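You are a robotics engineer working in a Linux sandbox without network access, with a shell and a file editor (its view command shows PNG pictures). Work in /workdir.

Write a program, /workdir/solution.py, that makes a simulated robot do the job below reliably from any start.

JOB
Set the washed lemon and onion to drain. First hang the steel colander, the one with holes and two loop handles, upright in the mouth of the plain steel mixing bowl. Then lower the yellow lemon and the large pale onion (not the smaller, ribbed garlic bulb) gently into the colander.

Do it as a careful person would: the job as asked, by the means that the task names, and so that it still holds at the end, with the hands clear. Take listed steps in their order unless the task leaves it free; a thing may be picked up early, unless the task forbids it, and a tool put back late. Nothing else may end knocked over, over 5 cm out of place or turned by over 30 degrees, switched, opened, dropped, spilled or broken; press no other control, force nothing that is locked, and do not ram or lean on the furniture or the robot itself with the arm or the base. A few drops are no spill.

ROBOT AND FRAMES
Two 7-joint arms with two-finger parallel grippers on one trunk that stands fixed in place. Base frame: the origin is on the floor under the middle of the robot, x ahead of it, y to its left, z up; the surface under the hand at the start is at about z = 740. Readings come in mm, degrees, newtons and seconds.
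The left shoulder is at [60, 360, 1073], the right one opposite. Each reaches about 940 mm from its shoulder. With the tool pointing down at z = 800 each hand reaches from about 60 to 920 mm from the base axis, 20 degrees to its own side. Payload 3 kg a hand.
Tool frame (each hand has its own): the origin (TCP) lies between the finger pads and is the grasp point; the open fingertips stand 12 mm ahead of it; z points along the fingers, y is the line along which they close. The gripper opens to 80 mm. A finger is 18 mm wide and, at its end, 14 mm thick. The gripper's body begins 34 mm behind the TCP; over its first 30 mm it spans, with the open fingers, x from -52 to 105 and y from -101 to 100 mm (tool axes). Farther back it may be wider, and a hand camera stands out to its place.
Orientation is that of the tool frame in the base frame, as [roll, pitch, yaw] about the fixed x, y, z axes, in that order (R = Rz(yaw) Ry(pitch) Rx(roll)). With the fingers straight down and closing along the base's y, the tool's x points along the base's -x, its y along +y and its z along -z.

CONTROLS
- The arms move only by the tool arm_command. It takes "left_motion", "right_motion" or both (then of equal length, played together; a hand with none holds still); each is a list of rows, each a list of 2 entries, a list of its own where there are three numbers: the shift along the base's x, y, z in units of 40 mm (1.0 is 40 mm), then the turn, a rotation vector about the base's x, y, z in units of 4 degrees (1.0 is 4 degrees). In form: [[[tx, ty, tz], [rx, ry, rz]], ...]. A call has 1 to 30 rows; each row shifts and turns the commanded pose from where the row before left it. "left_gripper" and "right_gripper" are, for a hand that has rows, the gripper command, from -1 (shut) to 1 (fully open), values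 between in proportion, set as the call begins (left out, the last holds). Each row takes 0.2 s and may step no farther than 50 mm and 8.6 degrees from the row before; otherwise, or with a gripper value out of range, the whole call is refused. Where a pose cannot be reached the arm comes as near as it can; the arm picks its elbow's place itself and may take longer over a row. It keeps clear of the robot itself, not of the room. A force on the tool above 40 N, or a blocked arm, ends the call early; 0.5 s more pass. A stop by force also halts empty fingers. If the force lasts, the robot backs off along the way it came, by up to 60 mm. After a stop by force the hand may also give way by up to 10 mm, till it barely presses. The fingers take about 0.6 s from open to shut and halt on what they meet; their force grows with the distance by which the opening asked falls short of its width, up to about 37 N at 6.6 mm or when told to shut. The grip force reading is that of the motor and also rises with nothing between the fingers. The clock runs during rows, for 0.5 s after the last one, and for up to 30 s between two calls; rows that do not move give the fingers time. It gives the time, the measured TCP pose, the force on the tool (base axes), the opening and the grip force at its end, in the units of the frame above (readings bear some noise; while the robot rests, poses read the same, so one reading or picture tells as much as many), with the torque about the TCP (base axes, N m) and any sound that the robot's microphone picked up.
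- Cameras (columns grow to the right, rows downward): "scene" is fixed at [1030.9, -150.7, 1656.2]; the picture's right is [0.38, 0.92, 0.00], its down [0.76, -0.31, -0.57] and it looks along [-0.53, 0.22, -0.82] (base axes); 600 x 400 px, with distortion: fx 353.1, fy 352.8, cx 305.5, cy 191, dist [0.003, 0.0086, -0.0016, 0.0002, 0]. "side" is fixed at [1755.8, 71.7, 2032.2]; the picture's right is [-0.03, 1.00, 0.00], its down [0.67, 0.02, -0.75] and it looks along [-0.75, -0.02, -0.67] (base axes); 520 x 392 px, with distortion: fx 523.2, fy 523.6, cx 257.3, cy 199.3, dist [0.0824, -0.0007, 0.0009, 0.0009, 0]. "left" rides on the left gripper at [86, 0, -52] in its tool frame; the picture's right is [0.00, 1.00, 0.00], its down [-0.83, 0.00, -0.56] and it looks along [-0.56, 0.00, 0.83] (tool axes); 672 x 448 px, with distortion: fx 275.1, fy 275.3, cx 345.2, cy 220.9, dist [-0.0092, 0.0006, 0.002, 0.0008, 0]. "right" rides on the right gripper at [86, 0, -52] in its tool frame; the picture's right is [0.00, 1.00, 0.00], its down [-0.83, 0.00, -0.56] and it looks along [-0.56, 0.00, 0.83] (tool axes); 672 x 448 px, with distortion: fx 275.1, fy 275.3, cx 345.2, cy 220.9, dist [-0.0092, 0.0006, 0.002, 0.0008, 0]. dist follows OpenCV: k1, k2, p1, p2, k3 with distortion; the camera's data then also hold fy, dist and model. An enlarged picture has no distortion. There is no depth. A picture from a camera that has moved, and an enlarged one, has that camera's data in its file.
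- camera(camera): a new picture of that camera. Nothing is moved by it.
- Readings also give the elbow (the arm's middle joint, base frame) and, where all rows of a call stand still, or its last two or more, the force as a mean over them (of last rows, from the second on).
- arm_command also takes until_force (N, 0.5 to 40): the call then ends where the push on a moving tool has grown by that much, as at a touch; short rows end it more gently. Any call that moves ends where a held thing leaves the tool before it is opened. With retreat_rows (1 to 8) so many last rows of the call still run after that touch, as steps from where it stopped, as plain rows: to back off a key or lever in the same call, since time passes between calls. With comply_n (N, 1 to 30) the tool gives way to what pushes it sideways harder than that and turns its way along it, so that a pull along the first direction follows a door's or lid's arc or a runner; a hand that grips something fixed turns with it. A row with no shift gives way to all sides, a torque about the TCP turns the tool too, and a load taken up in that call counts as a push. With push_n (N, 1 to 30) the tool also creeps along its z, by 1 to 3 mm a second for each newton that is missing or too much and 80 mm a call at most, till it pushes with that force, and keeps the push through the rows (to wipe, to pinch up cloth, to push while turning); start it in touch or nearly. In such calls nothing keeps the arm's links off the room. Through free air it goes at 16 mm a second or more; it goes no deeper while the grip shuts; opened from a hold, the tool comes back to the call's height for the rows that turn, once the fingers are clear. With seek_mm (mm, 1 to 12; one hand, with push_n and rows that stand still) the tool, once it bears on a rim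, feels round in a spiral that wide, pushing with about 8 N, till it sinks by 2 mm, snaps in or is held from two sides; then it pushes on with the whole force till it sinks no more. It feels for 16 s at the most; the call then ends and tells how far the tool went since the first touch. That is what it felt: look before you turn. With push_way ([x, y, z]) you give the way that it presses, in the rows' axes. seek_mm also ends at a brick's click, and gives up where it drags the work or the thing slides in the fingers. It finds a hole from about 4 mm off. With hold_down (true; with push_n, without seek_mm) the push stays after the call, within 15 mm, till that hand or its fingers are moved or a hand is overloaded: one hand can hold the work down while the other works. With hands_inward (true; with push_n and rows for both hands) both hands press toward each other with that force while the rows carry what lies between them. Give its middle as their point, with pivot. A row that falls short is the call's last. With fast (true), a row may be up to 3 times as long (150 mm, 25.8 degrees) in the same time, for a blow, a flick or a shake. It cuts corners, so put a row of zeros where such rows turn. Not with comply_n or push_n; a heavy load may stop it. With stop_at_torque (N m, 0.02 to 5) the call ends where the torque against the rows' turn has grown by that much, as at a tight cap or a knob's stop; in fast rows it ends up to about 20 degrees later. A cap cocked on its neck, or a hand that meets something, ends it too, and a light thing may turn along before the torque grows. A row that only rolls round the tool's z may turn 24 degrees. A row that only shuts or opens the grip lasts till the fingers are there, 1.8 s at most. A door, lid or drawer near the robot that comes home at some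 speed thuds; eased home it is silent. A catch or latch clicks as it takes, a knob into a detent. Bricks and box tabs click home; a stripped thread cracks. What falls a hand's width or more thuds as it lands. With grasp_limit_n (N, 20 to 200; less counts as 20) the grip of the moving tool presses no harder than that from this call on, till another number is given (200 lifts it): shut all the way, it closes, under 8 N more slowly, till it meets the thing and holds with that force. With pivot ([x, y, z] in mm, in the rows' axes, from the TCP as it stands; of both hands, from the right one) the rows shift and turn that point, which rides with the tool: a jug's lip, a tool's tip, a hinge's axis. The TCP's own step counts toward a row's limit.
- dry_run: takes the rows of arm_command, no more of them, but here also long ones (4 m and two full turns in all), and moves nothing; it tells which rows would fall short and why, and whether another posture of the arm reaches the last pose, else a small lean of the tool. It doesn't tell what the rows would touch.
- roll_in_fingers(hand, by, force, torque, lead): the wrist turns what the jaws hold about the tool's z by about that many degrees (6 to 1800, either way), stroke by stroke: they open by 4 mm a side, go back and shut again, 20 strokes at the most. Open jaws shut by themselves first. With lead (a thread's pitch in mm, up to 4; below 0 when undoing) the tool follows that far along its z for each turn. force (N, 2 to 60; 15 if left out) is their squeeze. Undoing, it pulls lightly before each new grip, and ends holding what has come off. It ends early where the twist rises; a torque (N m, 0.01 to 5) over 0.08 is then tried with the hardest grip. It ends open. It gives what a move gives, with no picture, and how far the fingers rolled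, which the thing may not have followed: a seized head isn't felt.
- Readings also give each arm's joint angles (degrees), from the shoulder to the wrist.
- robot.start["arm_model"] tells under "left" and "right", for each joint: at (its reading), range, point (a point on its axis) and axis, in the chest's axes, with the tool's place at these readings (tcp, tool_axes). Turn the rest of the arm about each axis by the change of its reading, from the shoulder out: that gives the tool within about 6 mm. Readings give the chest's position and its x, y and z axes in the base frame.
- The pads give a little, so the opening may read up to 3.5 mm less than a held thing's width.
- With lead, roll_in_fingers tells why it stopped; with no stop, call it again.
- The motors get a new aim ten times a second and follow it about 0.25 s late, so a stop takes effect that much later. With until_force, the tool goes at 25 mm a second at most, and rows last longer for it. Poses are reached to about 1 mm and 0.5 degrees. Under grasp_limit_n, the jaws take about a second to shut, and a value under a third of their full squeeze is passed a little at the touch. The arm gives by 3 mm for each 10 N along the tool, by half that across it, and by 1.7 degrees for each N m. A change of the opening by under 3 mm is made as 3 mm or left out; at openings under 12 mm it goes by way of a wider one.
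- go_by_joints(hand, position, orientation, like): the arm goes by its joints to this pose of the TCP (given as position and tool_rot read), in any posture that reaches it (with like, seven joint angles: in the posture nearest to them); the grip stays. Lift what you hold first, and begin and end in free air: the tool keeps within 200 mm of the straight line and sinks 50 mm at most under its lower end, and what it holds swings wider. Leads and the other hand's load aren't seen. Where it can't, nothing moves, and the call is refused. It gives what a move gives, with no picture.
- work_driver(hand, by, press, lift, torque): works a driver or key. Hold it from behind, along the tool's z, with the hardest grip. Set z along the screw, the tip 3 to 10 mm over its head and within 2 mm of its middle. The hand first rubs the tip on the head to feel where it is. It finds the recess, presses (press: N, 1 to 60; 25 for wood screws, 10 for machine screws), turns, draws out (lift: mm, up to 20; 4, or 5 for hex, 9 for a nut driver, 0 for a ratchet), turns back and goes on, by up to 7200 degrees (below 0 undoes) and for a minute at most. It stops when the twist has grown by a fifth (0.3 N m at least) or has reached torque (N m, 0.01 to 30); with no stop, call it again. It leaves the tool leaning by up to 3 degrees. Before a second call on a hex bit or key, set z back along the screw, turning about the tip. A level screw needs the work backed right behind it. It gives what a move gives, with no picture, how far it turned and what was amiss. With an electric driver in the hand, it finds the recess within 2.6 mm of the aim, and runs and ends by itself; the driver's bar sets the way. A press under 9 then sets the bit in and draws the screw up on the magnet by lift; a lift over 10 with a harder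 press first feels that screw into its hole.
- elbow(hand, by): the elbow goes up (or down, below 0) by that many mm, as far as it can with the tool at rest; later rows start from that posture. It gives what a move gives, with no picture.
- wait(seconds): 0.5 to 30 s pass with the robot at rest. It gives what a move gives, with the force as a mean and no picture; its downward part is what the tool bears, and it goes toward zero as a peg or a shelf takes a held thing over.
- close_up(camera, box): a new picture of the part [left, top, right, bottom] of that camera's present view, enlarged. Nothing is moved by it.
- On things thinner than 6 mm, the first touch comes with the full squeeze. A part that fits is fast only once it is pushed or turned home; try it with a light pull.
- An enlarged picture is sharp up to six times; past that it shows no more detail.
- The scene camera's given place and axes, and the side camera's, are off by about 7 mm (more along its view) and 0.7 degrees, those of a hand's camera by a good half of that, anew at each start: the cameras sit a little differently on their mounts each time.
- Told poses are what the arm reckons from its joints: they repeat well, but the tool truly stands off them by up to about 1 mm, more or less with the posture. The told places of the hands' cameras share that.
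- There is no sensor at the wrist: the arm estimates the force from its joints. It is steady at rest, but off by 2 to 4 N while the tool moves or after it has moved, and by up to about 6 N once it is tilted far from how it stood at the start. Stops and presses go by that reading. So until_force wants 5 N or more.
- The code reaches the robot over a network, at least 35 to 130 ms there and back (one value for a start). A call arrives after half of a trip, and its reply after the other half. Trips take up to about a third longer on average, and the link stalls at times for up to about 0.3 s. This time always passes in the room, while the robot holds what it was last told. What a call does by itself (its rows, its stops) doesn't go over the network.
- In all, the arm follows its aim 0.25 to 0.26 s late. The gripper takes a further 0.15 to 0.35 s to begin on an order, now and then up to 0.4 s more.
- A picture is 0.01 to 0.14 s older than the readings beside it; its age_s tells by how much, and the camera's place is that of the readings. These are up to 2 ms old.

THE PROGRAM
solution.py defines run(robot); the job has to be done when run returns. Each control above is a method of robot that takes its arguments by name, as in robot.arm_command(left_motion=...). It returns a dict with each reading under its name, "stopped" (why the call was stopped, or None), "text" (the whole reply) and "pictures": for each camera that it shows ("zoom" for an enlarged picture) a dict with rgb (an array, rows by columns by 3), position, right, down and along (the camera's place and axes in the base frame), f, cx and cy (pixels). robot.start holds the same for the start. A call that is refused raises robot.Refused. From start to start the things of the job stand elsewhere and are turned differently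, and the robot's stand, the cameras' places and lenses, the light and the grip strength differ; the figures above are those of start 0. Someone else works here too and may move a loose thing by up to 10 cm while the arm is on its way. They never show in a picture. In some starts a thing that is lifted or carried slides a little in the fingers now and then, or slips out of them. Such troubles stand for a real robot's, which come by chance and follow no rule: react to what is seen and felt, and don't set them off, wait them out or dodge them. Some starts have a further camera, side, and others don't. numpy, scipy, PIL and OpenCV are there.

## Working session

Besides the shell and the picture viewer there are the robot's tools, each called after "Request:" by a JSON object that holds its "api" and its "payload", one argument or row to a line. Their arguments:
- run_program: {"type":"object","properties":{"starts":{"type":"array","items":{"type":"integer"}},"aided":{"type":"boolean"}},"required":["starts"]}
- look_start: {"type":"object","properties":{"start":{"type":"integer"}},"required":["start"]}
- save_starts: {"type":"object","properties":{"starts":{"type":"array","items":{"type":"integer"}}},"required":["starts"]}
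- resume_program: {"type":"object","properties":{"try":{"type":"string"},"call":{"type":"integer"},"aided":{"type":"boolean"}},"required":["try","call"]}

Start 0 reads:
clock: 0.0
left_position: [597.3, 259.6, 1102.0]
left_tool_rot: [180.0, 0.0, 179.9]
left_force: [0.0, 0.0, 0.0]
left_moment: [0.0, 0.0, 0.0]
left_opening: 79.9
left_finger_force: 0.0
left_joint angles: [8.1, -1.5, 2.5, 115.6, 0.1, 65.8, 10.4]
left_elbow: [132.9, 346.0, 1391.0]
right_position: [485.2, -185.3, 1103.0]
right_tool_rot: [180.0, 0.0, -180.0]
right_force: [0.0, 0.0, 0.0]
right_moment: [0.0, 0.0, 0.0]
right_opening: 79.9
right_finger_force: 0.0
right_joint angles: [13.0, -16.7, 8.6, 131.8, 2.7, 64.8, 20.1]
right_elbow: [45.0, -350.9, 1399.1]
chest position: [-0.0, -0.0, 1073.0]
chest axes: [[1.0, 0.0, 0.0], [0.0, 1.0, 0.0], [0.0, 0.0, 1.0]]
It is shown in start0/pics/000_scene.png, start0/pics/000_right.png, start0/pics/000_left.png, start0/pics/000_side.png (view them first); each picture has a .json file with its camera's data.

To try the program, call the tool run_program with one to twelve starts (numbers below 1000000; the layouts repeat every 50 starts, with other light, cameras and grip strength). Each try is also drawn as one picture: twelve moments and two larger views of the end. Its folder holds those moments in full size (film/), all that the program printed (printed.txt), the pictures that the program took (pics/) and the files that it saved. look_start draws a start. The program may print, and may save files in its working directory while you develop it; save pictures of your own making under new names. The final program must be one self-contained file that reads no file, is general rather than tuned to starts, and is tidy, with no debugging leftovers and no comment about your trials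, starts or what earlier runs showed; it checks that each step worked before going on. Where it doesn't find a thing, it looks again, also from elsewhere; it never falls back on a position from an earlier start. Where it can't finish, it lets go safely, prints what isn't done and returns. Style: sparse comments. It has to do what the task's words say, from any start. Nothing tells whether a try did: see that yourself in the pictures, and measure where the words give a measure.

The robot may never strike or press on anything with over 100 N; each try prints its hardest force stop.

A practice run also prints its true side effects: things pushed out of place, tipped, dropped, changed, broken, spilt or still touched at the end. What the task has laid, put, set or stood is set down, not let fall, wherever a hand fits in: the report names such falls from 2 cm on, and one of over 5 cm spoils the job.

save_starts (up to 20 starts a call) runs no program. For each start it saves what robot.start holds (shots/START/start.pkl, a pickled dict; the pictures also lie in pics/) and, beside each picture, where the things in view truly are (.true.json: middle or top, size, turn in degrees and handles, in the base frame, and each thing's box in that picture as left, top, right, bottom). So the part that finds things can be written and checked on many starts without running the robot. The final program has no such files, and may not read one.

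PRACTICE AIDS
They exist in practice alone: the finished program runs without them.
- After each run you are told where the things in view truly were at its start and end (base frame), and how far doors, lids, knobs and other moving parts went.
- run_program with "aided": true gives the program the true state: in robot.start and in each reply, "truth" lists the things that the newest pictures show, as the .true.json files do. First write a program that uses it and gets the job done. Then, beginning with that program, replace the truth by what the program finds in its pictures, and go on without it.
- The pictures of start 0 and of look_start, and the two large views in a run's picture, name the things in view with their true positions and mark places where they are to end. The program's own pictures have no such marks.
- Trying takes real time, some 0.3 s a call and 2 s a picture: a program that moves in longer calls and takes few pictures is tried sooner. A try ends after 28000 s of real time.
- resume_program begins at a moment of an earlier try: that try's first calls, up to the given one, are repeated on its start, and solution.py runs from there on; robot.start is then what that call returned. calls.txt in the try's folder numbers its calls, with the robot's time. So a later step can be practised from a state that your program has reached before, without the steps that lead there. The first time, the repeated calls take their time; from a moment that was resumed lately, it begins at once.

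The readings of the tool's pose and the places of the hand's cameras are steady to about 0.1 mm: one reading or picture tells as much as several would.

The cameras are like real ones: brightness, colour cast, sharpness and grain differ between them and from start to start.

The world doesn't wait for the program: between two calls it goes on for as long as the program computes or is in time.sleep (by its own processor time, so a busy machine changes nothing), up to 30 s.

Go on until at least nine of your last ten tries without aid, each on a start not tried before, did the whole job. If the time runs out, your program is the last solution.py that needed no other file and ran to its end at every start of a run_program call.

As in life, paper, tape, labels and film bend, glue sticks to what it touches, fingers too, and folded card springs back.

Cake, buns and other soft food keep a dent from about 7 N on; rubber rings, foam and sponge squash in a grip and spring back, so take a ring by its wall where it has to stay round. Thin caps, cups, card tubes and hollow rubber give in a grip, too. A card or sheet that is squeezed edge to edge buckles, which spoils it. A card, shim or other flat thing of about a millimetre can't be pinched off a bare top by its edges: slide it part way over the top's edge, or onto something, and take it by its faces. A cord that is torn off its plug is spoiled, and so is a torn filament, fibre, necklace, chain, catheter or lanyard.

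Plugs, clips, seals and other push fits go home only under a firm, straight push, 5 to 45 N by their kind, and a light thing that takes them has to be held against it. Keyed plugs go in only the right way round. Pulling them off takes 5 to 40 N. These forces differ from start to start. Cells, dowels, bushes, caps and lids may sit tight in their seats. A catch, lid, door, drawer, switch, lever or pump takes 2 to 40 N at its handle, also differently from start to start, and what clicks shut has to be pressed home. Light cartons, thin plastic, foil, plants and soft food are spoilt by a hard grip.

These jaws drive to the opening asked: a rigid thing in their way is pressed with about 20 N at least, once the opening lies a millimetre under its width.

```bash
cd /workdir; ls -laR . | head -50; cat start0/pics/*.json; nproc; free -g; python3 -c "import cv2, numpy, scipy; print(cv2.__version__, numpy.__version__, scipy.__version__)"; python3 --version; pip list 2>/dev/null
```

```text
.:
total 16
drwxr-xr-x  4 agent agent 4096 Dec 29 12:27 .
drwxr-xr-x 22 root  root  4096 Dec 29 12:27 ..
drwxr-xr-x  2 agent agent 4096 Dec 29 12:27 pics
drwxr-xr-x  3 agent agent 4096 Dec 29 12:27 start0

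./pics:
total 8
drwxr-xr-x 2 agent agent 4096 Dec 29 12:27 .
drwxr-xr-x 4 agent agent 4096 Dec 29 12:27 ..

./start0:
total 12
drwxr-xr-x 3 agent agent 4096 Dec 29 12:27 .
drwxr-xr-x 4 agent agent 4096 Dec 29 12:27 ..
drwxr-xr-x 2 agent agent 4096 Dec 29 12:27 pics

./start0/pics:
total 1556
drwxr-xr-x 2 agent agent   4096 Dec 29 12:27 .
drwxr-xr-x 3 agent agent   4096 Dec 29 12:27 ..
-rw-r--r-- 1 agent agent    271 Jan  1  1970 000_left.json
-rw-r--r-- 1 agent agent 423550 Jan  1  1970 000_left.png
-rw-r--r-- 1 agent agent    271 Jan  1  1970 000_right.json
-rw-r--r-- 1 agent agent 444405 Jan  1  1970 000_right.png
-rw-r--r-- 1 agent agent    272 Jan  1  1970 000_scene.json
-rw-r--r-- 1 agent agent 360686 Jan  1  1970 000_scene.png
-rw-r--r-- 1 agent agent    274 Jan  1  1970 000_side.json
-rw-r--r-- 1 agent agent 328556 Jan  1  1970 000_side.png
{"position": [509.7, 260.5, 1153.9], "right": [0.0018, 1.0, 0.0003], "down": [0.8275, -0.0016, 0.5616], "along": [0.5616, -0.0007, -0.8275], "f": 275.1, "cx": 345.2, "cy": 220.9, "fy": 275.3, "dist": [-0.0092, 0.0006, 0.002, 0.0008, 0], "model": "radial", "age_s": 0.048}{"position": [399.1, -185.5, 1154.6], "right": [0.0006, 1.0, 0.0007], "down": [0.8275, -0.0009, 0.5615], "along": [0.5615, 0.0003, -0.8275], "f": 275.1, "cx": 345.2, "cy": 220.9, "fy": 275.3, "dist": [-0.0092, 0.0006, 0.002, 0.0008, 0], "model": "radial", "age_s": 0.039}{"position": [1030.9, -150.7, 1656.2], "right": [0.3822, 0.9241, 0.0], "down": [0.7597, -0.3142, -0.5694], "along": [-0.5262, 0.2176, -0.8221], "f": 353.1, "cx": 305.5, "cy": 191.0, "fy": 352.8, "dist": [0.003, 0.0086, -0.0016, 0.0002, 0], "model": "radial", "age_s": 0.1}{"position": [1755.8, 71.7, 2032.2], "right": [-0.0265, 0.9996, 0.0], "down": [0.6659, 0.0176, -0.7458], "along": [-0.7456, -0.0198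, -0.6662], "f": 523.2, "cx": 257.3, "cy": 199.3, "fy": 523.6, "dist": [0.0824, -0.0007, 0.0009, 0.0009, 0], "model": "radial", "age_s": 0.084}2
               total        used        free      shared  buff/cache   available
Mem:               3           0           3           0           0           3
Swap:              0           0           0
4.12.0 2.3.5 1.16.1
Python 3.13.15
```

View /workdir/start0/pics/000_scene.png

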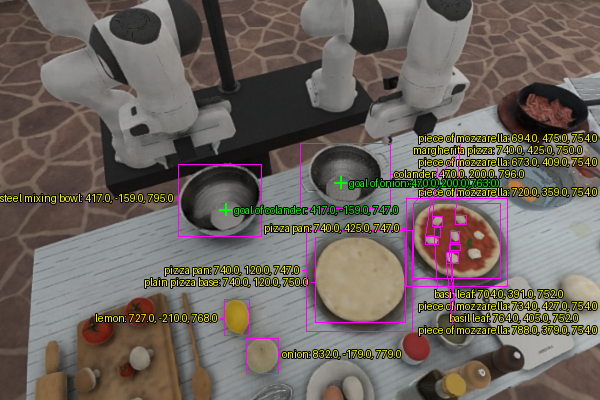

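View /workdir/start0/pics/000_right.png

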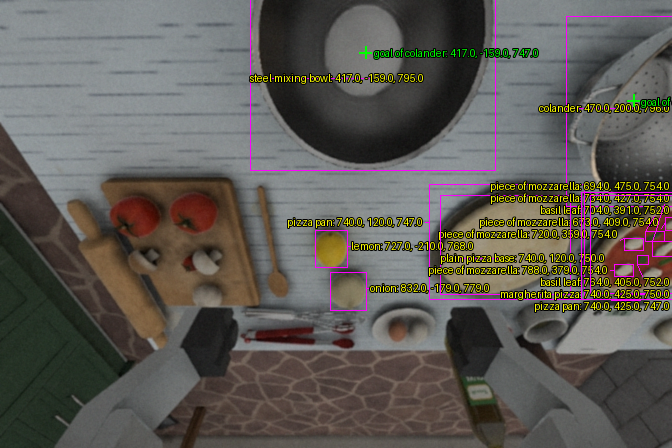

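View /workdir/start0/pics/000_left.png

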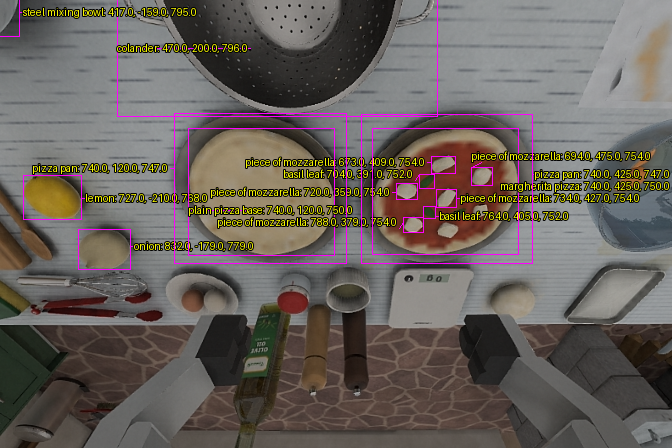

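View /workdir/start0/pics/000_side.png

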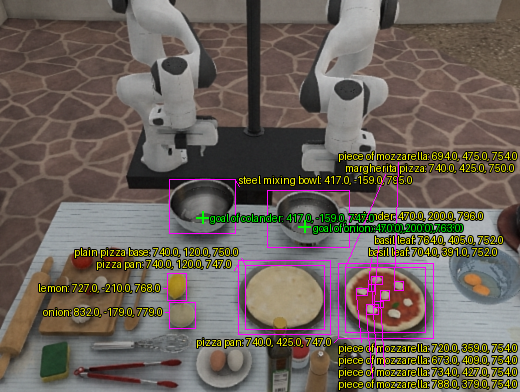

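Request:
{"api": "save_starts", "payload": {
  "starts": [0,1,2,3,4,5,6,7,8,9,10,11,12,13,14,15,16,17,18,19]
}}

```text
shots/0: start.pkl, pics/000_scene.true.json, pics/000_right.true.json, pics/000_left.true.json, pics/000_side.true.json
shots/1: start.pkl, pics/000_scene.true.json, pics/000_right.true.json, pics/000_left.true.json, pics/000_side.true.json
shots/2: start.pkl, pics/000_scene.true.json, pics/000_right.true.json, pics/000_left.true.json, pics/000_side.true.json
shots/3: start.pkl, pics/000_scene.true.json, pics/000_right.true.json, pics/000_left.true.json, pics/000_side.true.json
shots/4: start.pkl, pics/000_scene.true.json, pics/000_right.true.json, pics/000_left.true.json, pics/000_side.true.json
shots/5: start.pkl, pics/000_scene.true.json, pics/000_right.true.json, pics/000_left.true.json, pics/000_side.true.json
shots/6: start.pkl, pics/000_scene.true.json, pics/000_right.true.json, pics/000_left.true.json, pics/000_side.true.json
shots/7: start.pkl, pics/000_scene.true.json, pics/000_right.true.json, pics/000_left.true.json, pics/000_side.true.json
shots/8: start.pkl, pics/000_scene.true.json, pics/000_right.true.json, pics/000_left.true.json, pics/000_side.true.json
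shots/9: start.pkl, pics/000_scene.true.json, pics/000_right.true.json, pics/000_left.true.json, pics/000_side.true.json
shots/10: start.pkl, pics/000_scene.true.json, pics/000_right.true.json, pics/000_left.true.json, pics/000_side.true.json
shots/11: start.pkl, pics/000_scene.true.json, pics/000_right.true.json, pics/000_left.true.json, pics/000_side.true.json
shots/12: start.pkl, pics/000_scene.true.json, pics/000_right.true.json, pics/000_left.true.json, pics/000_side.true.json
shots/13: start.pkl, pics/000_scene.true.json, pics/000_right.true.json, pics/000_left.true.json, pics/000_side.true.json
shots/14: start.pkl, pics/000_scene.true.json, pics/000_right.true.json, pics/000_left.true.json, pics/000_side.true.json
shots/15: start.pkl, pics/000_scene.true.json, pics/000_right.true.json, pics/000_left.true.json, pics/000_side.true.json
shots/16: start.pkl, pics/000_scene.true.json, pics/000_right.true.json, pics/000_left.true.json, pics/000_side.true.json
shots/17: start.pkl, pics/000_scene.true.json, pics/000_right.true.json, pics/000_left.true.json, pics/000_side.true.json
shots/18: start.pkl, pics/000_scene.true.json, pics/000_right.true.json, pics/000_left.true.json, pics/000_side.true.json
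shots/19: start.pkl, pics/000_scene.true.json, pics/000_right.true.json, pics/000_left.true.json, pics/000_side.true.json
```

```bash
cd /workdir; ls -R shots/0; cat shots/0/pics/000_scene.true.json; echo; python3 -c "
import pickle
d=pickle.load(open('shots/0/start.pkl','rb'))
for k,v in d.items():
    if k=='pictures':
        for c,p in v.items(): print(c,{a:(b.shape if hasattr(b,'shape') else b) for a,b in p.items()})
    else: print(k,repr(v))
"
```

```text
shots/0:
pics
start.pkl

shots/0/pics:
000_left.json
000_left.png
000_left.true.json
000_right.json
000_right.png
000_right.true.json
000_scene.json
000_scene.png
000_scene.true.json
000_side.json
000_side.png
000_side.true.json
{"time_s": 0.0, "things": [{"name": "colander", "centre": [470.0, 200.0, 796.0], "size": [270.0, 213.0, 113.0], "yaw": 90.0, "tilt": 0, "foot_top_z": [740.0, 852.0], "handles": [[470.0, 332.0, 849.0], [470.0, 68.0, 849.0]], "box": [300, 143, 390, 208]}, {"name": "mixing bowl", "top": [417.0, -159.0, 744.0], "size": [78.0, 78.0], "yaw": 7.0}, {"name": "lemon", "centre": [727.0, -210.0, 768.0], "size": [84.0, 58.0, 57.0], "yaw": 179.0, "tilt": 0, "foot_top_z": [740.0, 797.0], "box": [224, 299, 249, 335]}, {"name": "onion", "centre": [832.0, -179.0, 779.0], "size": [74.0, 74.0, 78.0], "yaw": -157.0, "tilt": 0, "foot_top_z": [740.0, 818.0], "box": [246, 338, 278, 373]}, {"name": "steel mixing bowl", "centre": [417.0, -159.0, 795.0], "size": [229.0, 225.0, 110.0], "yaw": 7.0, "tilt": 0, "foot_top_z": [740.0, 850.0], "box": [178, 164, 261, 236]}, {"name": "piece of mozzarella", "centre": [720.0, 359.0, 754.0], "size": [32.0, 27.0, 6.0], "yaw": 71.0, "tilt": 0, "foot_top_z": [751.0, 757.0], "box": [425, 236, 438, 244]}, {"name": "piece of mozzarella", "centre": [673.0, 409.0, 754.0], "size": [35.0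, 21.0, 5.0], "yaw": 114.0, "tilt": 0, "foot_top_z": [751.0, 756.0], "box": [432, 216, 442, 226]}, {"name": "basil leaf", "centre": [704.0, 391.0, 752.0], "size": [30.0, 16.0, 1.0], "yaw": 140.0, "tilt": 0, "foot_top_z": [751.0, 752.0], "box": [434, 227, 440, 237]}, {"name": "plain pizza base", "centre": [740.0, 120.0, 750.0], "size": [236.0, 236.0, 13.0], "yaw": 80.0, "tilt": 0, "foot_top_z": [744.0, 757.0], "box": [315, 237, 405, 322]}, {"name": "piece of mozzarella", "centre": [734.0, 427.0, 754.0], "size": [36.0, 25.0, 6.0], "yaw": 160.0, "tilt": 0, "foot_top_z": [751.0, 757.0], "box": [450, 231, 459, 242]}, {"name": "pizza pan", "centre": [740.0, 120.0, 747.0], "size": [280.0, 280.0, 14.0], "yaw": 0.0, "tilt": 0, "foot_top_z": [740.0, 754.0], "box": [306, 230, 412, 331]}, {"name": "basil leaf", "centre": [764.0, 405.0, 752.0], "size": [30.0, 16.0, 1.0], "yaw": 50.0, "tilt": 0, "foot_top_z": [751.0, 752.0], "box": [449, 244, 460, 250]}, {"name": "piece of mozzarella", "centre": [788.0, 379.0, 754.0], "size": [32.0, 29.0, 6.0], "yaw": 54.0, "tilt": 0, "foot_top_z": [751.0, 757.0], "box": [446, 252, 458, 263]}, {"name": "margherita pizza", "centre": [740.0, 425.0, 750.0], "size": [236.0, 236.0, 13.0], "yaw": 40.0, "tilt": 0, "foot_top_z": [744.0, 757.0], "box": [413, 203, 500, 278]}, {"name": "piece of mozzarella", "centre": [694.0, 475.0, 754.0], "size": [31.0, 28.0, 6.0], "yaw": 167.0, "tilt": 0, "foot_top_z": [751.0, 757.0], "box": [455, 215, 466, 224]}, {"name": "pizza pan", "centre": [740.0, 425.0, 747.0], "size": [280.0, 280.0, 14.0], "yaw": 0.0, "tilt": 0, "foot_top_z": [740.0, 754.0], "box": [406, 198, 507, 286]}]}
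stopped None
text 'clock: 0.0\nleft_position: [597.3, 259.6, 1102.0]\nleft_tool_rot: [180.0, 0.0, 179.9]\nleft_force: [0.0, 0.0, 0.0]\nleft_moment: [0.0, 0.0, 0.0]\nleft_opening: 79.9\nleft_finger_force: 0.0\nleft_joint angles: [8.1, -1.5, 2.5, 115.6, 0.1, 65.8, 10.4]\nleft_elbow: [132.9, 346.0, 1391.0]\nright_position: [485.2, -185.3, 1103.0]\nright_tool_rot: [180.0, 0.0, -180.0]\nright_force: [0.0, 0.0, 0.0]\nright_moment: [0.0, 0.0, 0.0]\nright_opening: 79.9\nright_finger_force: 0.0\nright_joint angles: [13.0, -16.7, 8.6, 131.8, 2.7, 64.8, 20.1]\nright_elbow: [45.0, -350.9, 1399.1]\nchest position: [-0.0, -0.0, 1073.0]\nchest axes: [[1.0, 0.0, 0.0], [0.0, 1.0, 0.0], [0.0, 0.0, 1.0]]'
clock 0.0
left_position [597.3, 259.6, 1102.0]
left_tool_rot [180.0, 0.0, 179.9]
left_force [0.0, 0.0, 0.0]
left_moment [0.0, 0.0, 0.0]
left_opening 79.9
left_finger_force 0.0
left_joint angles [8.1, -1.5, 2.5, 115.6, 0.1, 65.8, 10.4]
left_elbow [132.9, 346.0, 1391.0]
right_position [485.2, -185.3, 1103.0]
right_tool_rot [180.0, 0.0, -180.0]
right_force [0.0, 0.0, 0.0]
right_moment [0.0, 0.0, 0.0]
right_opening 79.9
right_finger_force 0.0
right_joint angles [13.0, -16.7, 8.6, 131.8, 2.7, 64.8, 20.1]
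right_elbow [45.0, -350.9, 1399.1]
chest position [-0.0, -0.0, 1073.0]
chest axes [[1.0, 0.0, 0.0], [0.0, 1.0, 0.0], [0.0, 0.0, 1.0]]
scene {'position': (3,), 'right': (3,), 'down': (3,), 'along': (3,), 'f': 353.1, 'cx': 305.5, 'cy': 191.0, 'fy': 352.8, 'dist': (5,), 'model': 'radial', 'age_s': 0.1, 'rgb': (400, 600, 3)}
right {'position': (3,), 'right': (3,), 'down': (3,), 'along': (3,), 'f': 275.1, 'cx': 345.2, 'cy': 220.9, 'fy': 275.3, 'dist': (5,), 'model': 'radial', 'age_s': 0.039, 'rgb': (448, 672, 3)}
left {'position': (3,), 'right': (3,), 'down': (3,), 'along': (3,), 'f': 275.1, 'cx': 345.2, 'cy': 220.9, 'fy': 275.3, 'dist': (5,), 'model': 'radial', 'age_s': 0.048, 'rgb': (448, 672, 3)}
side {'position': (3,), 'right': (3,), 'down': (3,), 'along': (3,), 'f': 523.2, 'cx': 257.3, 'cy': 199.3, 'fy': 523.6, 'dist': (5,), 'model': 'radial', 'age_s': 0.084, 'rgb': (392, 520, 3)}
arm_model {'left': {'at': [8.07, -1.47, 2.48, 115.63, 0.1, 65.83, 10.43], 'range': [[-164.0, 164.0], [-99.0, 99.0], [-164.0, 164.0], [6.0, 174.0], [-164.0, 164.0], [-33.0, 179.0], [-209.0, 119.0]], 'point': [[60.0, 360.0, 0.0], [60.0, 360.0, 0.0], [52.0, 361.1, 315.9], [133.1, 346.0, 318.0], [510.7, 275.8, 236.1], [510.7, 275.8, 236.1], [597.2, 259.7, 129.1]], 'axis': [[0.0, 0.0, -1.0], [0.1404, 0.9901, 0.0], [0.0254, -0.0036, -0.9997], [0.1831, 0.9831, 0.0011], [-0.8971, 0.1666, 0.4093], [0.1824, 0.9832, -0.0005], [-0.0001, 0.0005, 1.0]], 'slides': [False, False, False, False, False, False, False], 'tcp': [597.3, 259.7, 29.1], 'tool_axes': [[-1.0, 0.0014, -0.0001], [0.0014, 1.0, -0.0005], [0.0001, -0.0005, -1.0]]}, 'right': {'at': [13.01, -16.71, 8.65, 131.79, 2.74, 64.78, 20.14], 'range': [[-164.0, 164.0], [-99.0, 99.0], [-164.0, 164.0], [6.0, 174.0], [-164.0, 164.0], [-33.0, 179.0], [-209.0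, 119.0]], 'point': [[60.0, -360.0, 0.0], [60.0, -360.0, 0.0], [-28.6, -380.5, 302.6], [44.8, -350.8, 326.1], [402.6, -215.5, 237.0], [402.6, -215.5, 237.0], [485.2, -185.2, 130.0]], 'axis': [[0.0, 0.0, 1.0], [-0.225, 0.9743, 0.0], [-0.2802, -0.0647, 0.9578], [-0.3628, 0.9309, -0.0432], [0.8494, 0.3112, -0.4262], [-0.344, 0.939, 0.0], [-0.0001, 0.0, -1.0]], 'slides': [False, False, False, False, False, False, False], 'tcp': [485.2, -185.2, 30.0], 'tool_axes': [[-1.0, 0.0003, 0.0001], [0.0003, 1.0, 0.0], [-0.0001, 0.0, -1.0]]}}
```

Request:
{"api": "save_starts", "payload": {
  "starts": [20,21,22,23,24,25,26,27,28,29]
}}

```text
shots/20: start.pkl, pics/000_scene.true.json, pics/000_right.true.json, pics/000_left.true.json, pics/000_side.true.json
shots/21: start.pkl, pics/000_scene.true.json, pics/000_right.true.json, pics/000_left.true.json, pics/000_side.true.json
shots/22: start.pkl, pics/000_scene.true.json, pics/000_right.true.json, pics/000_left.true.json, pics/000_side.true.json
shots/23: start.pkl, pics/000_scene.true.json, pics/000_right.true.json, pics/000_left.true.json, pics/000_side.true.json
shots/24: start.pkl, pics/000_scene.true.json, pics/000_right.true.json, pics/000_left.true.json, pics/000_side.true.json
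shots/25: start.pkl, pics/000_scene.true.json, pics/000_right.true.json, pics/000_left.true.json, pics/000_side.true.json
shots/26: start.pkl, pics/000_scene.true.json, pics/000_right.true.json, pics/000_left.true.json, pics/000_side.true.json
shots/27: start.pkl, pics/000_scene.true.json, pics/000_right.true.json, pics/000_left.true.json, pics/000_side.true.json
shots/28: start.pkl, pics/000_scene.true.json, pics/000_right.true.json, pics/000_left.true.json, pics/000_side.true.json
shots/29: start.pkl, pics/000_scene.true.json, pics/000_right.true.json, pics/000_left.true.json, pics/000_side.true.json
```

```bash
cd /workdir; mkdir -p dev view; cat > dev/tab.py <<'E'
import json,glob,pickle,os,sys
for s in sorted(int(x) for x in os.listdir('shots')):
    T={}
    for f in glob.glob(f'shots/{s}/pics/*.true.json'):
        for t in json.load(open(f))['things']: T[t['name']]=t
    d=pickle.load(open(f'shots/{s}/start.pkl','rb'))
    print(s, list(d['pictures']), d['left_position'],d['right_position'],d['chest position'], 'scene',d['pictures']['scene']['position'],d['pictures']['scene']['f'],d['pictures']['scene']['rgb'].shape,d['pictures']['left']['f'],d['pictures']['left']['rgb'].shape)
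    for n in ['colander','steel mixing bowl','lemon','onion']:
        t=T.get(n)
        print('    ',n, t and (t['centre'],t['size'],t['yaw'],t['foot_top_z']))
    print('    others', sorted(set(T)-{'colander','steel mixing bowl','lemon','onion','mixing bowl','piece of mozzarella','basil leaf'}))
E
python3 dev/tab.py
python3 - <<'E'
import pickle,numpy as np,cv2
for k in range(0,30,6):
    ims=[]
    for s in range(k,k+6):
        d=pickle.load(open(f'/workdir/shots/{s}/start.pkl','rb'))
        im=cv2.resize(d['pictures']['scene']['rgb'],(600,400))[:,:,::-1].copy()
        cv2.putText(im,str(s),(5,20),0,0.7,(0,255,255),2); ims.append(im)
    cv2.imwrite(f'/workdir/view/sc{k}.png',np.vstack([np.hstack(ims[:3]),np.hstack(ims[3:])]))
E
```

```text
0 ['scene', 'right', 'left', 'side'] [597.3, 259.6, 1102.0] [485.2, -185.3, 1103.0] [-0.0, -0.0, 1073.0] scene [1030.9 -150.7 1656.2] 353.1 (400, 600, 3) 275.1 (448, 672, 3)
     colander ([470.0, 200.0, 796.0], [270.0, 213.0, 113.0], 90.0, [740.0, 852.0])
     steel mixing bowl ([417.0, -159.0, 795.0], [229.0, 225.0, 110.0], 7.0, [740.0, 850.0])
     lemon ([727.0, -210.0, 768.0], [84.0, 58.0, 57.0], 179.0, [740.0, 797.0])
     onion ([832.0, -179.0, 779.0], [74.0, 74.0, 78.0], -157.0, [740.0, 818.0])
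    others ['margherita pizza', 'pizza pan', 'plain pizza base']
1 ['scene', 'right', 'left', 'side'] [581.9, 258.2, 1128.1] [637.1, -252.3, 1091.4] [-0.0, 0.1, 1072.8] scene [1193.3 -213.8 1454.4] 414.3 (400, 600, 3) 275.1 (448, 672, 3)
     colander ([570.0, 200.0, 796.0], [270.0, 213.0, 113.0], 90.0, [740.0, 852.0])
     steel mixing bowl ([522.0, -141.0, 795.0], [229.0, 225.0, 110.0], 0.0, [740.0, 850.0])
     lemon ([830.0, -80.0, 768.0], [84.0, 58.0, 57.0], -3.0, [740.0, 797.0])
     onion ([803.0, -180.0, 779.0], [74.0, 74.0, 78.0], 126.0, [740.0, 818.0])
    others ['cherry tomato', 'mushroom', 'tomato', 'wooden spoon']
2 ['scene', 'right', 'left', 'side'] [585.1, 251.9, 1132.9] [601.6, -334.3, 1145.8] [0.1, 0.1, 1073.0] scene [1119.9 -167.2 1534.3] 384.8 (400, 600, 3) 275.1 (448, 672, 3)
     colander ([470.0, 200.0, 796.0], [270.0, 213.0, 113.0], 90.0, [740.0, 852.0])
     steel mixing bowl ([457.0, -225.0, 795.0], [229.0, 225.0, 110.0], -174.0, [740.0, 850.0])
     lemon ([771.0, -250.0, 768.0], [84.0, 58.0, 57.0], -171.0, [740.0, 797.0])
     onion ([644.0, -218.0, 779.0], [74.0, 74.0, 78.0], 63.0, [740.0, 818.0])
    others ['cherry tomato', 'mushroom', 'pizza pan', 'plain pizza base', 'tomato', 'wooden board', 'wooden spoon']
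3 ['scene', 'right', 'left', 'side'] [484.9, 286.3, 1105.8] [531.3, -165.7, 1064.1] [-0.1, 0.1, 1073.0] scene [1183.2  -51.3 1455.5] 414.4 (400, 600, 3) 275.1 (448, 672, 3)
     colander ([419.0, 234.0, 796.0], [270.0, 213.0, 113.0], -95.0, [740.0, 852.0])
     steel mixing bowl ([455.0, -106.0, 795.0], [229.0, 225.0, 110.0], -84.0, [740.0, 850.0])
     lemon ([658.0, -108.0, 768.0], [84.0, 58.0, 57.0], -92.0, [740.0, 797.0])
     onion ([761.0, -212.0, 779.0], [74.0, 74.0, 78.0], 98.0, [740.0, 818.0])
    others ['mushroom', 'tomato', 'wooden spoon']
4 ['scene', 'right', 'left', 'side'] [638.9, 241.5, 1140.1] [600.6, -260.5, 1071.0] [-0.0, -0.1, 1073.1] scene [ 256.2  712.3 1421.6] 500.5 (400, 600, 3) 275.1 (448, 672, 3)
     colander ([520.0, 200.0, 796.0], [270.0, 213.0, 113.0], 90.0, [740.0, 852.0])
     steel mixing bowl ([504.0, -224.0, 795.0], [229.0, 225.0, 110.0], -99.0, [740.0, 850.0])
     lemon ([860.0, -184.0, 768.0], [84.0, 58.0, 57.0], 62.0, [740.0, 797.0])
     onion ([711.0, -179.0, 779.0], [74.0, 74.0, 78.0], -111.0, [740.0, 818.0])
    others ['cherry tomato', 'mushroom', 'pizza pan', 'plain pizza base', 'tomato', 'wooden board', 'wooden spoon']
5 ['scene', 'right', 'left', 'side'] [559.1, 264.9, 1092.5] [549.6, -171.5, 1173.0] [-0.0, -0.0, 1073.1] scene [1214.3  -56.8 1482.7] 389.7 (400, 600, 3) 275.1 (448, 672, 3)
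     colander ([397.0, 173.0, 796.0], [270.0, 213.0, 113.0], 91.0, [740.0, 852.0])
     steel mixing bowl ([422.0, -157.0, 795.0], [229.0, 225.0, 110.0], 17.0, [740.0, 850.0])
     lemon ([733.0, -218.0, 768.0], [84.0, 58.0, 57.0], 62.0, [740.0, 797.0])
     onion ([836.0, -101.0, 779.0], [74.0, 74.0, 78.0], 173.0, [740.0, 818.0])
    others ['margherita pizza', 'pizza pan', 'plain pizza base']
6 ['scene', 'right', 'left', 'side'] [576.6, 177.0, 1082.5] [616.9, -311.0, 1082.7] [0.1, -0.0, 1073.2] scene [1094.4 -307.8 1552.1] 405.3 (400, 600, 3) 275.1 (448, 672, 3)
     colander ([509.0, 163.0, 796.0], [270.0, 213.0, 113.0], 84.0, [740.0, 852.0])
     steel mixing bowl ([590.0, -120.0, 795.0], [229.0, 225.0, 110.0], 0.0, [740.0, 850.0])
     lemon ([797.0, -143.0, 768.0], [84.0, 58.0, 57.0], -136.0, [740.0, 797.0])
     onion ([632.0, -333.0, 779.0], [74.0, 74.0, 78.0], 174.0, [740.0, 818.0])
    others ['cherry tomato', 'mushroom', 'pizza pan', 'plain pizza base', 'tomato', 'wooden board', 'wooden spoon']
7 ['scene', 'right', 'left', 'side'] [581.9, 250.0, 1086.9] [533.0, -163.7, 1133.9] [-0.0, -0.0, 1073.0] scene [ 365.2 -660.4 1391.7] 458.1 (400, 600, 3) 275.1 (448, 672, 3)
     colander ([470.0, 200.0, 796.0], [270.0, 213.0, 113.0], 90.0, [740.0, 852.0])
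     steel mixing bowl ([462.0, -171.0, 795.0], [229.0, 225.0, 110.0], 180.0, [740.0, 850.0])
     lemon ([763.0, -116.0, 768.0], [84.0, 58.0, 57.0], -104.0, [740.0, 797.0])
     onion ([674.0, -142.0, 779.0], [74.0, 74.0, 78.0], -179.0, [740.0, 818.0])
    others ['margherita pizza', 'pizza pan', 'plain pizza base']
8 ['scene', 'right', 'left', 'side'] [614.9, 203.7, 1088.2] [626.8, -273.0, 1124.0] [-0.1, 0.1, 1073.1] scene [ 342.9 -765.3 1432. ] 425.8 (400, 600, 3) 275.1 (448, 672, 3)
     colander ([570.0, 150.0, 796.0], [270.0, 213.0, 113.0], 90.0, [740.0, 852.0])
     steel mixing bowl ([528.0, -342.0, 795.0], [229.0, 225.0, 110.0], 80.0, [740.0, 850.0])
     lemon ([930.0, -224.0, 768.0], [84.0, 58.0, 57.0], -180.0, [740.0, 797.0])
     onion ([759.0, -289.0, 779.0], [74.0, 74.0, 78.0], -150.0, [740.0, 818.0])
    others ['margherita pizza', 'pizza pan', 'plain pizza base', 'tomato']
9 ['scene', 'right', 'left', 'side'] [526.1, 233.3, 1100.3] [508.3, -95.2, 1106.1] [0.2, -0.0, 1073.2] scene [ 965.9  660.9 1502.3] 554.0 (400, 600, 3) 275.1 (448, 672, 3)
     colander ([520.0, 250.0, 796.0], [270.0, 213.0, 113.0], 90.0, [740.0, 852.0])
     steel mixing bowl ([493.0, -88.0, 795.0], [229.0, 225.0, 110.0], -16.0, [740.0, 850.0])
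     lemon ([873.0, -84.0, 768.0], [84.0, 58.0, 57.0], -30.0, [740.0, 797.0])
     onion ([723.0, -152.0, 779.0], [74.0, 74.0, 78.0], -82.0, [740.0, 818.0])
    others ['pizza pan', 'plain pizza base']
10 ['scene', 'right', 'left', 'side'] [541.5, 160.6, 1146.8] [496.6, -230.5, 1152.9] [0.1, -0.0, 1072.8] scene [ 790.9 -472.5 1613.7] 400.0 (400, 600, 3) 275.1 (448, 672, 3)
     colander ([520.0, 150.0, 796.0], [270.0, 213.0, 113.0], 90.0, [740.0, 852.0])
     steel mixing bowl ([478.0, -134.0, 795.0], [229.0, 225.0, 110.0], 6.0, [740.0, 850.0])
     lemon ([658.0, -162.0, 768.0], [84.0, 58.0, 57.0], 72.0, [740.0, 797.0])
     onion ([581.0, -351.0, 779.0], [74.0, 74.0, 78.0], 150.0, [740.0, 818.0])
    others []
11 ['scene', 'right', 'left', 'side'] [556.4, 204.7, 1141.3] [534.1, -268.1, 1169.3] [-0.0, -0.1, 1072.9] scene [1243.1 -121.3 1427.6] 416.2 (400, 600, 3) 275.1 (448, 672, 3)
     colander ([412.0, 134.0, 796.0], [270.0, 213.0, 113.0], 80.0, [740.0, 852.0])
     steel mixing bowl ([469.0, -155.0, 795.0], [229.0, 225.0, 110.0], -91.0, [740.0, 850.0])
     lemon ([759.0, -143.0, 768.0], [84.0, 58.0, 57.0], 94.0, [740.0, 797.0])
     onion ([805.0, -293.0, 779.0], [74.0, 74.0, 78.0], 102.0, [740.0, 818.0])
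    others ['tomato']
12 ['scene', 'right', 'left', 'side'] [521.6, 178.2, 1090.7] [605.6, -219.4, 1079.1] [0.2, -0.0, 1073.0] scene [ 529.8 -980.8 1592.2] 555.8 (400, 600, 3) 275.1 (448, 672, 3)
     colander ([419.0, 186.0, 796.0], [270.0, 213.0, 113.0], 89.0, [740.0, 852.0])
     steel mixing bowl ([426.0, -183.0, 795.0], [229.0, 225.0, 110.0], 19.0, [740.0, 850.0])
     lemon ([733.0, -105.0, 768.0], [84.0, 58.0, 57.0], 148.0, [740.0, 797.0])
     onion ([724.0, -222.0, 779.0], [74.0, 74.0, 78.0], 61.0, [740.0, 818.0])
    others ['cherry tomato', 'mushroom', 'pizza pan', 'plain pizza base', 'tomato', 'wooden board', 'wooden spoon']
13 ['scene', 'right', 'left', 'side'] [589.2, 280.0, 1123.6] [505.4, -131.2, 1066.2] [-0.1, 0.1, 1072.9] scene [ 831.9 -410.5 1677.6] 372.7 (400, 600, 3) 275.1 (448, 672, 3)
     colander ([520.0, 250.0, 796.0], [270.0, 213.0, 113.0], 90.0, [740.0, 852.0])
     steel mixing bowl ([481.0, -215.0, 795.0], [229.0, 225.0, 110.0], -77.0, [740.0, 850.0])
     lemon ([556.0, 6.0, 768.0], [84.0, 58.0, 57.0], 103.0, [740.0, 797.0])
     onion ([816.0, -188.0, 779.0], [74.0, 74.0, 78.0], 50.0, [740.0, 818.0])
    others ['pizza pan', 'plain pizza base', 'tomato']
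14 ['scene', 'right', 'left', 'side'] [569.5, 267.9, 1155.5] [558.9, -176.4, 1064.5] [0.1, -0.0, 1073.0] scene [1126.2 -182.  1594.1] 364.4 (400, 600, 3) 275.1 (448, 672, 3)
     colander ([429.0, 237.0, 796.0], [270.0, 213.0, 113.0], -88.0, [740.0, 852.0])
     steel mixing bowl ([430.0, -196.0, 795.0], [229.0, 225.0, 110.0], -104.0, [740.0, 850.0])
     lemon ([681.0, -145.0, 768.0], [84.0, 58.0, 57.0], -137.0, [740.0, 797.0])
     onion ([828.0, -189.0, 779.0], [74.0, 74.0, 78.0], -73.0, [740.0, 818.0])
    others ['mushroom', 'tomato', 'wooden spoon']
15 ['scene', 'right', 'left', 'side'] [540.4, 288.8, 1106.4] [643.1, -196.8, 1115.9] [0.1, -0.1, 1073.0] scene [1128.4  781.5 1824.7] 555.8 (400, 600, 3) 275.1 (448, 672, 3)
     colander ([468.0, 313.0, 796.0], [270.0, 213.0, 113.0], 176.0, [740.0, 852.0])
     steel mixing bowl ([540.0, -120.0, 795.0], [229.0, 225.0, 110.0], 0.0, [740.0, 850.0])
     lemon ([755.0, -78.0, 768.0], [84.0, 58.0, 57.0], 166.0, [740.0, 797.0])
     onion ([864.0, -216.0, 779.0], [74.0, 74.0, 78.0], -22.0, [740.0, 818.0])
    others ['mushroom', 'tomato', 'wooden spoon']
16 ['scene', 'right', 'left', 'side'] [557.2, 279.5, 1125.4] [599.6, -184.4, 1089.4] [0.1, -0.1, 1072.9] scene [ 931.5 -473.9 1642.4] 368.5 (400, 600, 3) 275.1 (448, 672, 3)
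     colander ([411.0, 259.0, 796.0], [270.0, 213.0, 113.0], 77.0, [740.0, 852.0])
     steel mixing bowl ([402.0, -308.0, 795.0], [229.0, 225.0, 110.0], -86.0, [740.0, 850.0])
     lemon ([813.0, -192.0, 768.0], [84.0, 58.0, 57.0], 102.0, [740.0, 797.0])
     onion ([640.0, -144.0, 779.0], [74.0, 74.0, 78.0], 39.0, [740.0, 818.0])
    others ['margherita pizza', 'mushroom', 'plain pizza base', 'tomato', 'wooden spoon']
17 ['scene', 'right', 'left', 'side'] [488.5, 207.6, 1114.6] [546.0, -195.1, 1094.5] [-0.1, 0.1, 1073.1] scene [1255.5 -183.8 1474.8] 428.5 (400, 600, 3) 275.1 (448, 672, 3)
     colander ([520.0, 200.0, 796.0], [270.0, 213.0, 113.0], 90.0, [740.0, 852.0])
     steel mixing bowl ([468.0, -180.0, 795.0], [229.0, 225.0, 110.0], 109.0, [740.0, 850.0])
     lemon ([736.0, -108.0, 768.0], [84.0, 58.0, 57.0], -85.0, [740.0, 797.0])
     onion ([860.0, -131.0, 779.0], [74.0, 74.0, 78.0], 53.0, [740.0, 818.0])
    others ['tomato']
18 ['scene', 'right', 'left', 'side'] [489.2, 195.4, 1153.4] [522.3, -242.2, 1109.5] [0.0, -0.1, 1072.9] scene [1099.3  505.3 1891.8] 555.8 (400, 600, 3) 275.1 (448, 672, 3)
     colander ([402.0, 191.0, 796.0], [270.0, 213.0, 113.0], 90.0, [740.0, 852.0])
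     steel mixing bowl ([490.0, -120.0, 795.0], [229.0, 225.0, 110.0], 0.0, [740.0, 850.0])
     lemon ([783.0, -120.0, 768.0], [84.0, 58.0, 57.0], 122.0, [740.0, 797.0])
     onion ([678.0, -235.0, 779.0], [74.0, 74.0, 78.0], -37.0, [740.0, 818.0])
    others ['mushroom', 'tomato', 'wooden spoon']
19 ['scene', 'right', 'left', 'side'] [453.7, 241.5, 1067.6] [505.5, -182.1, 1151.0] [-0.0, 0.1, 1073.0] scene [1086.3 -307.5 1487.9] 409.2 (400, 600, 3) 275.1 (448, 672, 3)
     colander ([420.0, 200.0, 796.0], [270.0, 213.0, 113.0], 90.0, [740.0, 852.0])
     steel mixing bowl ([370.0, -195.0, 795.0], [229.0, 225.0, 110.0], 158.0, [740.0, 850.0])
     lemon ([781.0, -93.0, 768.0], [84.0, 58.0, 57.0], -89.0, [740.0, 797.0])
     onion ([707.0, -225.0, 779.0], [74.0, 74.0, 78.0], 92.0, [740.0, 818.0])
    others ['margherita pizza', 'pizza pan', 'plain pizza base', 'tomato']
20 ['scene', 'right', 'left', 'side'] [603.3, 224.8, 1082.9] [563.6, -209.8, 1146.8] [-0.1, -0.0, 1073.0] scene [1300.6 -491.2 1766.9] 505.1 (400, 600, 3) 275.1 (448, 672, 3)
     colander ([423.0, 165.0, 796.0], [270.0, 213.0, 113.0], 87.0, [740.0, 852.0])
     steel mixing bowl ([471.0, -219.0, 795.0], [229.0, 225.0, 110.0], 90.0, [740.0, 850.0])
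     lemon ([732.0, -127.0, 768.0], [84.0, 58.0, 57.0], -82.0, [740.0, 797.0])
     onion ([841.0, -228.0, 779.0], [74.0, 74.0, 78.0], -89.0, [740.0, 818.0])
    others ['margherita pizza', 'pizza pan', 'plain pizza base']
21 ['scene', 'right', 'left', 'side'] [409.7, 338.9, 1092.7] [664.9, -115.6, 1140.1] [0.0, 0.0, 1073.1] scene [1190.6  478.2 1665.4] 500.5 (400, 600, 3) 275.1 (448, 672, 3)
     colander ([485.0, 407.0, 796.0], [270.0, 213.0, 113.0], 84.0, [740.0, 852.0])
     steel mixing bowl ([467.0, -165.0, 795.0], [229.0, 225.0, 110.0], -72.0, [740.0, 850.0])
     lemon ([725.0, -54.0, 768.0], [84.0, 58.0, 57.0], 8.0, [740.0, 797.0])
     onion ([881.0, -68.0, 779.0], [74.0, 74.0, 78.0], -15.0, [740.0, 818.0])
    others ['tomato', 'wooden spoon']
22 ['scene', 'right', 'left', 'side'] [483.5, 208.7, 1106.4] [508.8, -118.3, 1109.7] [0.0, -0.0, 1072.9] scene [1145.6 -361.9 1449.1] 381.5 (400, 600, 3) 275.1 (448, 672, 3)
     colander ([469.0, 233.0, 796.0], [270.0, 213.0, 113.0], -4.0, [740.0, 852.0])
     steel mixing bowl ([471.0, -139.0, 795.0], [229.0, 225.0, 110.0], -110.0, [740.0, 850.0])
     lemon ([861.0, -89.0, 768.0], [84.0, 58.0, 57.0], 75.0, [740.0, 797.0])
     onion ([840.0, -200.0, 779.0], [74.0, 74.0, 78.0], -25.0, [740.0, 818.0])
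    others []
23 ['scene', 'right', 'left', 'side'] [522.0, 287.0, 1067.1] [504.9, -163.4, 1142.8] [-0.2, -0.0, 1073.1] scene [1021.  -129.3 1658.1] 350.2 (400, 600, 3) 275.1 (448, 672, 3)
     colander ([409.0, 273.0, 796.0], [270.0, 213.0, 113.0], 100.0, [740.0, 852.0])
     steel mixing bowl ([401.0, -111.0, 795.0], [229.0, 225.0, 110.0], -91.0, [740.0, 850.0])
     lemon ([654.0, -66.0, 768.0], [84.0, 58.0, 57.0], -117.0, [740.0, 797.0])
     onion ([805.0, -156.0, 779.0], [74.0, 74.0, 78.0], -113.0, [740.0, 818.0])
    others ['margherita pizza', 'pizza pan', 'plain pizza base', 'tomato']
24 ['scene', 'right', 'left', 'side'] [540.2, 115.6, 1139.4] [478.4, -257.2, 1087.1] [-0.1, -0.0, 1072.9] scene [1019.4  259.7 1627.4] 481.6 (400, 600, 3) 275.1 (448, 672, 3)
     colander ([430.0, 146.0, 796.0], [270.0, 213.0, 113.0], 90.0, [740.0, 852.0])
     steel mixing bowl ([433.0, -229.0, 795.0], [229.0, 225.0, 110.0], 170.0, [740.0, 850.0])
     lemon ([682.0, -263.0, 768.0], [84.0, 58.0, 57.0], 79.0, [740.0, 797.0])
     onion ([816.0, -243.0, 779.0], [74.0, 74.0, 78.0], -27.0, [740.0, 818.0])
    others ['pizza pan', 'plain pizza base', 'tomato']
25 ['scene', 'right', 'left', 'side'] [633.8, 124.6, 1137.7] [552.5, -277.8, 1152.6] [0.2, -0.1, 1073.1] scene [ 917.4 -488.9 1616.7] 407.3 (400, 600, 3) 275.1 (448, 672, 3)
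     colander ([478.0, 34.0, 796.0], [270.0, 213.0, 113.0], 168.0, [740.0, 852.0])
     steel mixing bowl ([484.0, -257.0, 795.0], [229.0, 225.0, 110.0], 164.0, [740.0, 850.0])
     lemon ([707.0, -131.0, 768.0], [84.0, 58.0, 57.0], -111.0, [740.0, 797.0])
     onion ([862.0, -203.0, 779.0], [74.0, 74.0, 78.0], 150.0, [740.0, 818.0])
    others ['pizza pan', 'plain pizza base', 'tomato']
26 ['scene', 'right', 'left', 'side'] [502.4, 128.6, 1155.4] [582.3, -332.2, 1076.7] [-0.0, 0.1, 1073.0] scene [ 298.  -747.  1413.7] 490.9 (400, 600, 3) 275.1 (448, 672, 3)
     colander ([491.0, 65.0, 796.0], [270.0, 213.0, 113.0], 180.0, [740.0, 852.0])
     steel mixing bowl ([459.0, -186.0, 795.0], [229.0, 225.0, 110.0], -95.0, [740.0, 850.0])
     lemon ([873.0, -142.0, 768.0], [84.0, 58.0, 57.0], -68.0, [740.0, 797.0])
     onion ([860.0, -287.0, 779.0], [74.0, 74.0, 78.0], -7.0, [740.0, 818.0])
    others ['cherry tomato', 'mushroom', 'tomato', 'wooden board', 'wooden spoon']
27 ['scene', 'right', 'left', 'side'] [626.3, 232.4, 1077.7] [534.6, -278.0, 1170.2] [-0.1, -0.0, 1073.0] scene [1246.5   73.6 1508.3] 431.1 (400, 600, 3) 275.1 (448, 672, 3)
     colander ([471.0, 121.0, 796.0], [270.0, 213.0, 113.0], 83.0, [740.0, 852.0])
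     steel mixing bowl ([478.0, -245.0, 795.0], [229.0, 225.0, 110.0], -177.0, [740.0, 850.0])
     lemon ([676.0, -196.0, 768.0], [84.0, 58.0, 57.0], -141.0, [740.0, 797.0])
     onion ([881.0, -261.0, 779.0], [74.0, 74.0, 78.0], 82.0, [740.0, 818.0])
    others ['margherita pizza', 'pizza pan', 'plain pizza base']
28 ['scene', 'right', 'left', 'side'] [546.6, 243.9, 1138.3] [535.4, -234.7, 1104.2] [-0.2, 0.0, 1073.1] scene [1021.4 -173.  1611. ] 410.2 (400, 600, 3) 275.1 (448, 672, 3)
     colander ([451.0, 161.0, 796.0], [270.0, 213.0, 113.0], 88.0, [740.0, 852.0])
     steel mixing bowl ([463.0, -129.0, 795.0], [229.0, 225.0, 110.0], -10.0, [740.0, 850.0])
     lemon ([716.0, -160.0, 768.0], [84.0, 58.0, 57.0], 128.0, [740.0, 797.0])
     onion ([585.0, -359.0, 779.0], [74.0, 74.0, 78.0], 103.0, [740.0, 818.0])
    others ['tomato']
29 ['scene', 'right', 'left', 'side'] [523.6, 217.1, 1096.6] [630.0, -268.2, 1163.5] [0.1, 0.1, 1072.9] scene [1128.8  -72.9 1568.1] 390.4 (400, 600, 3) 275.1 (448, 672, 3)
     colander ([470.0, 150.0, 796.0], [270.0, 213.0, 113.0], 90.0, [740.0, 852.0])
     steel mixing bowl ([454.0, -246.0, 795.0], [229.0, 225.0, 110.0], -98.0, [740.0, 850.0])
     lemon ([807.0, -247.0, 768.0], [84.0, 58.0, 57.0], 65.0, [740.0, 797.0])
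     onion ([650.0, -259.0, 779.0], [74.0, 74.0, 78.0], -153.0, [740.0, 818.0])
    others ['margherita pizza', 'pizza pan', 'plain pizza base', 'tomato']
```

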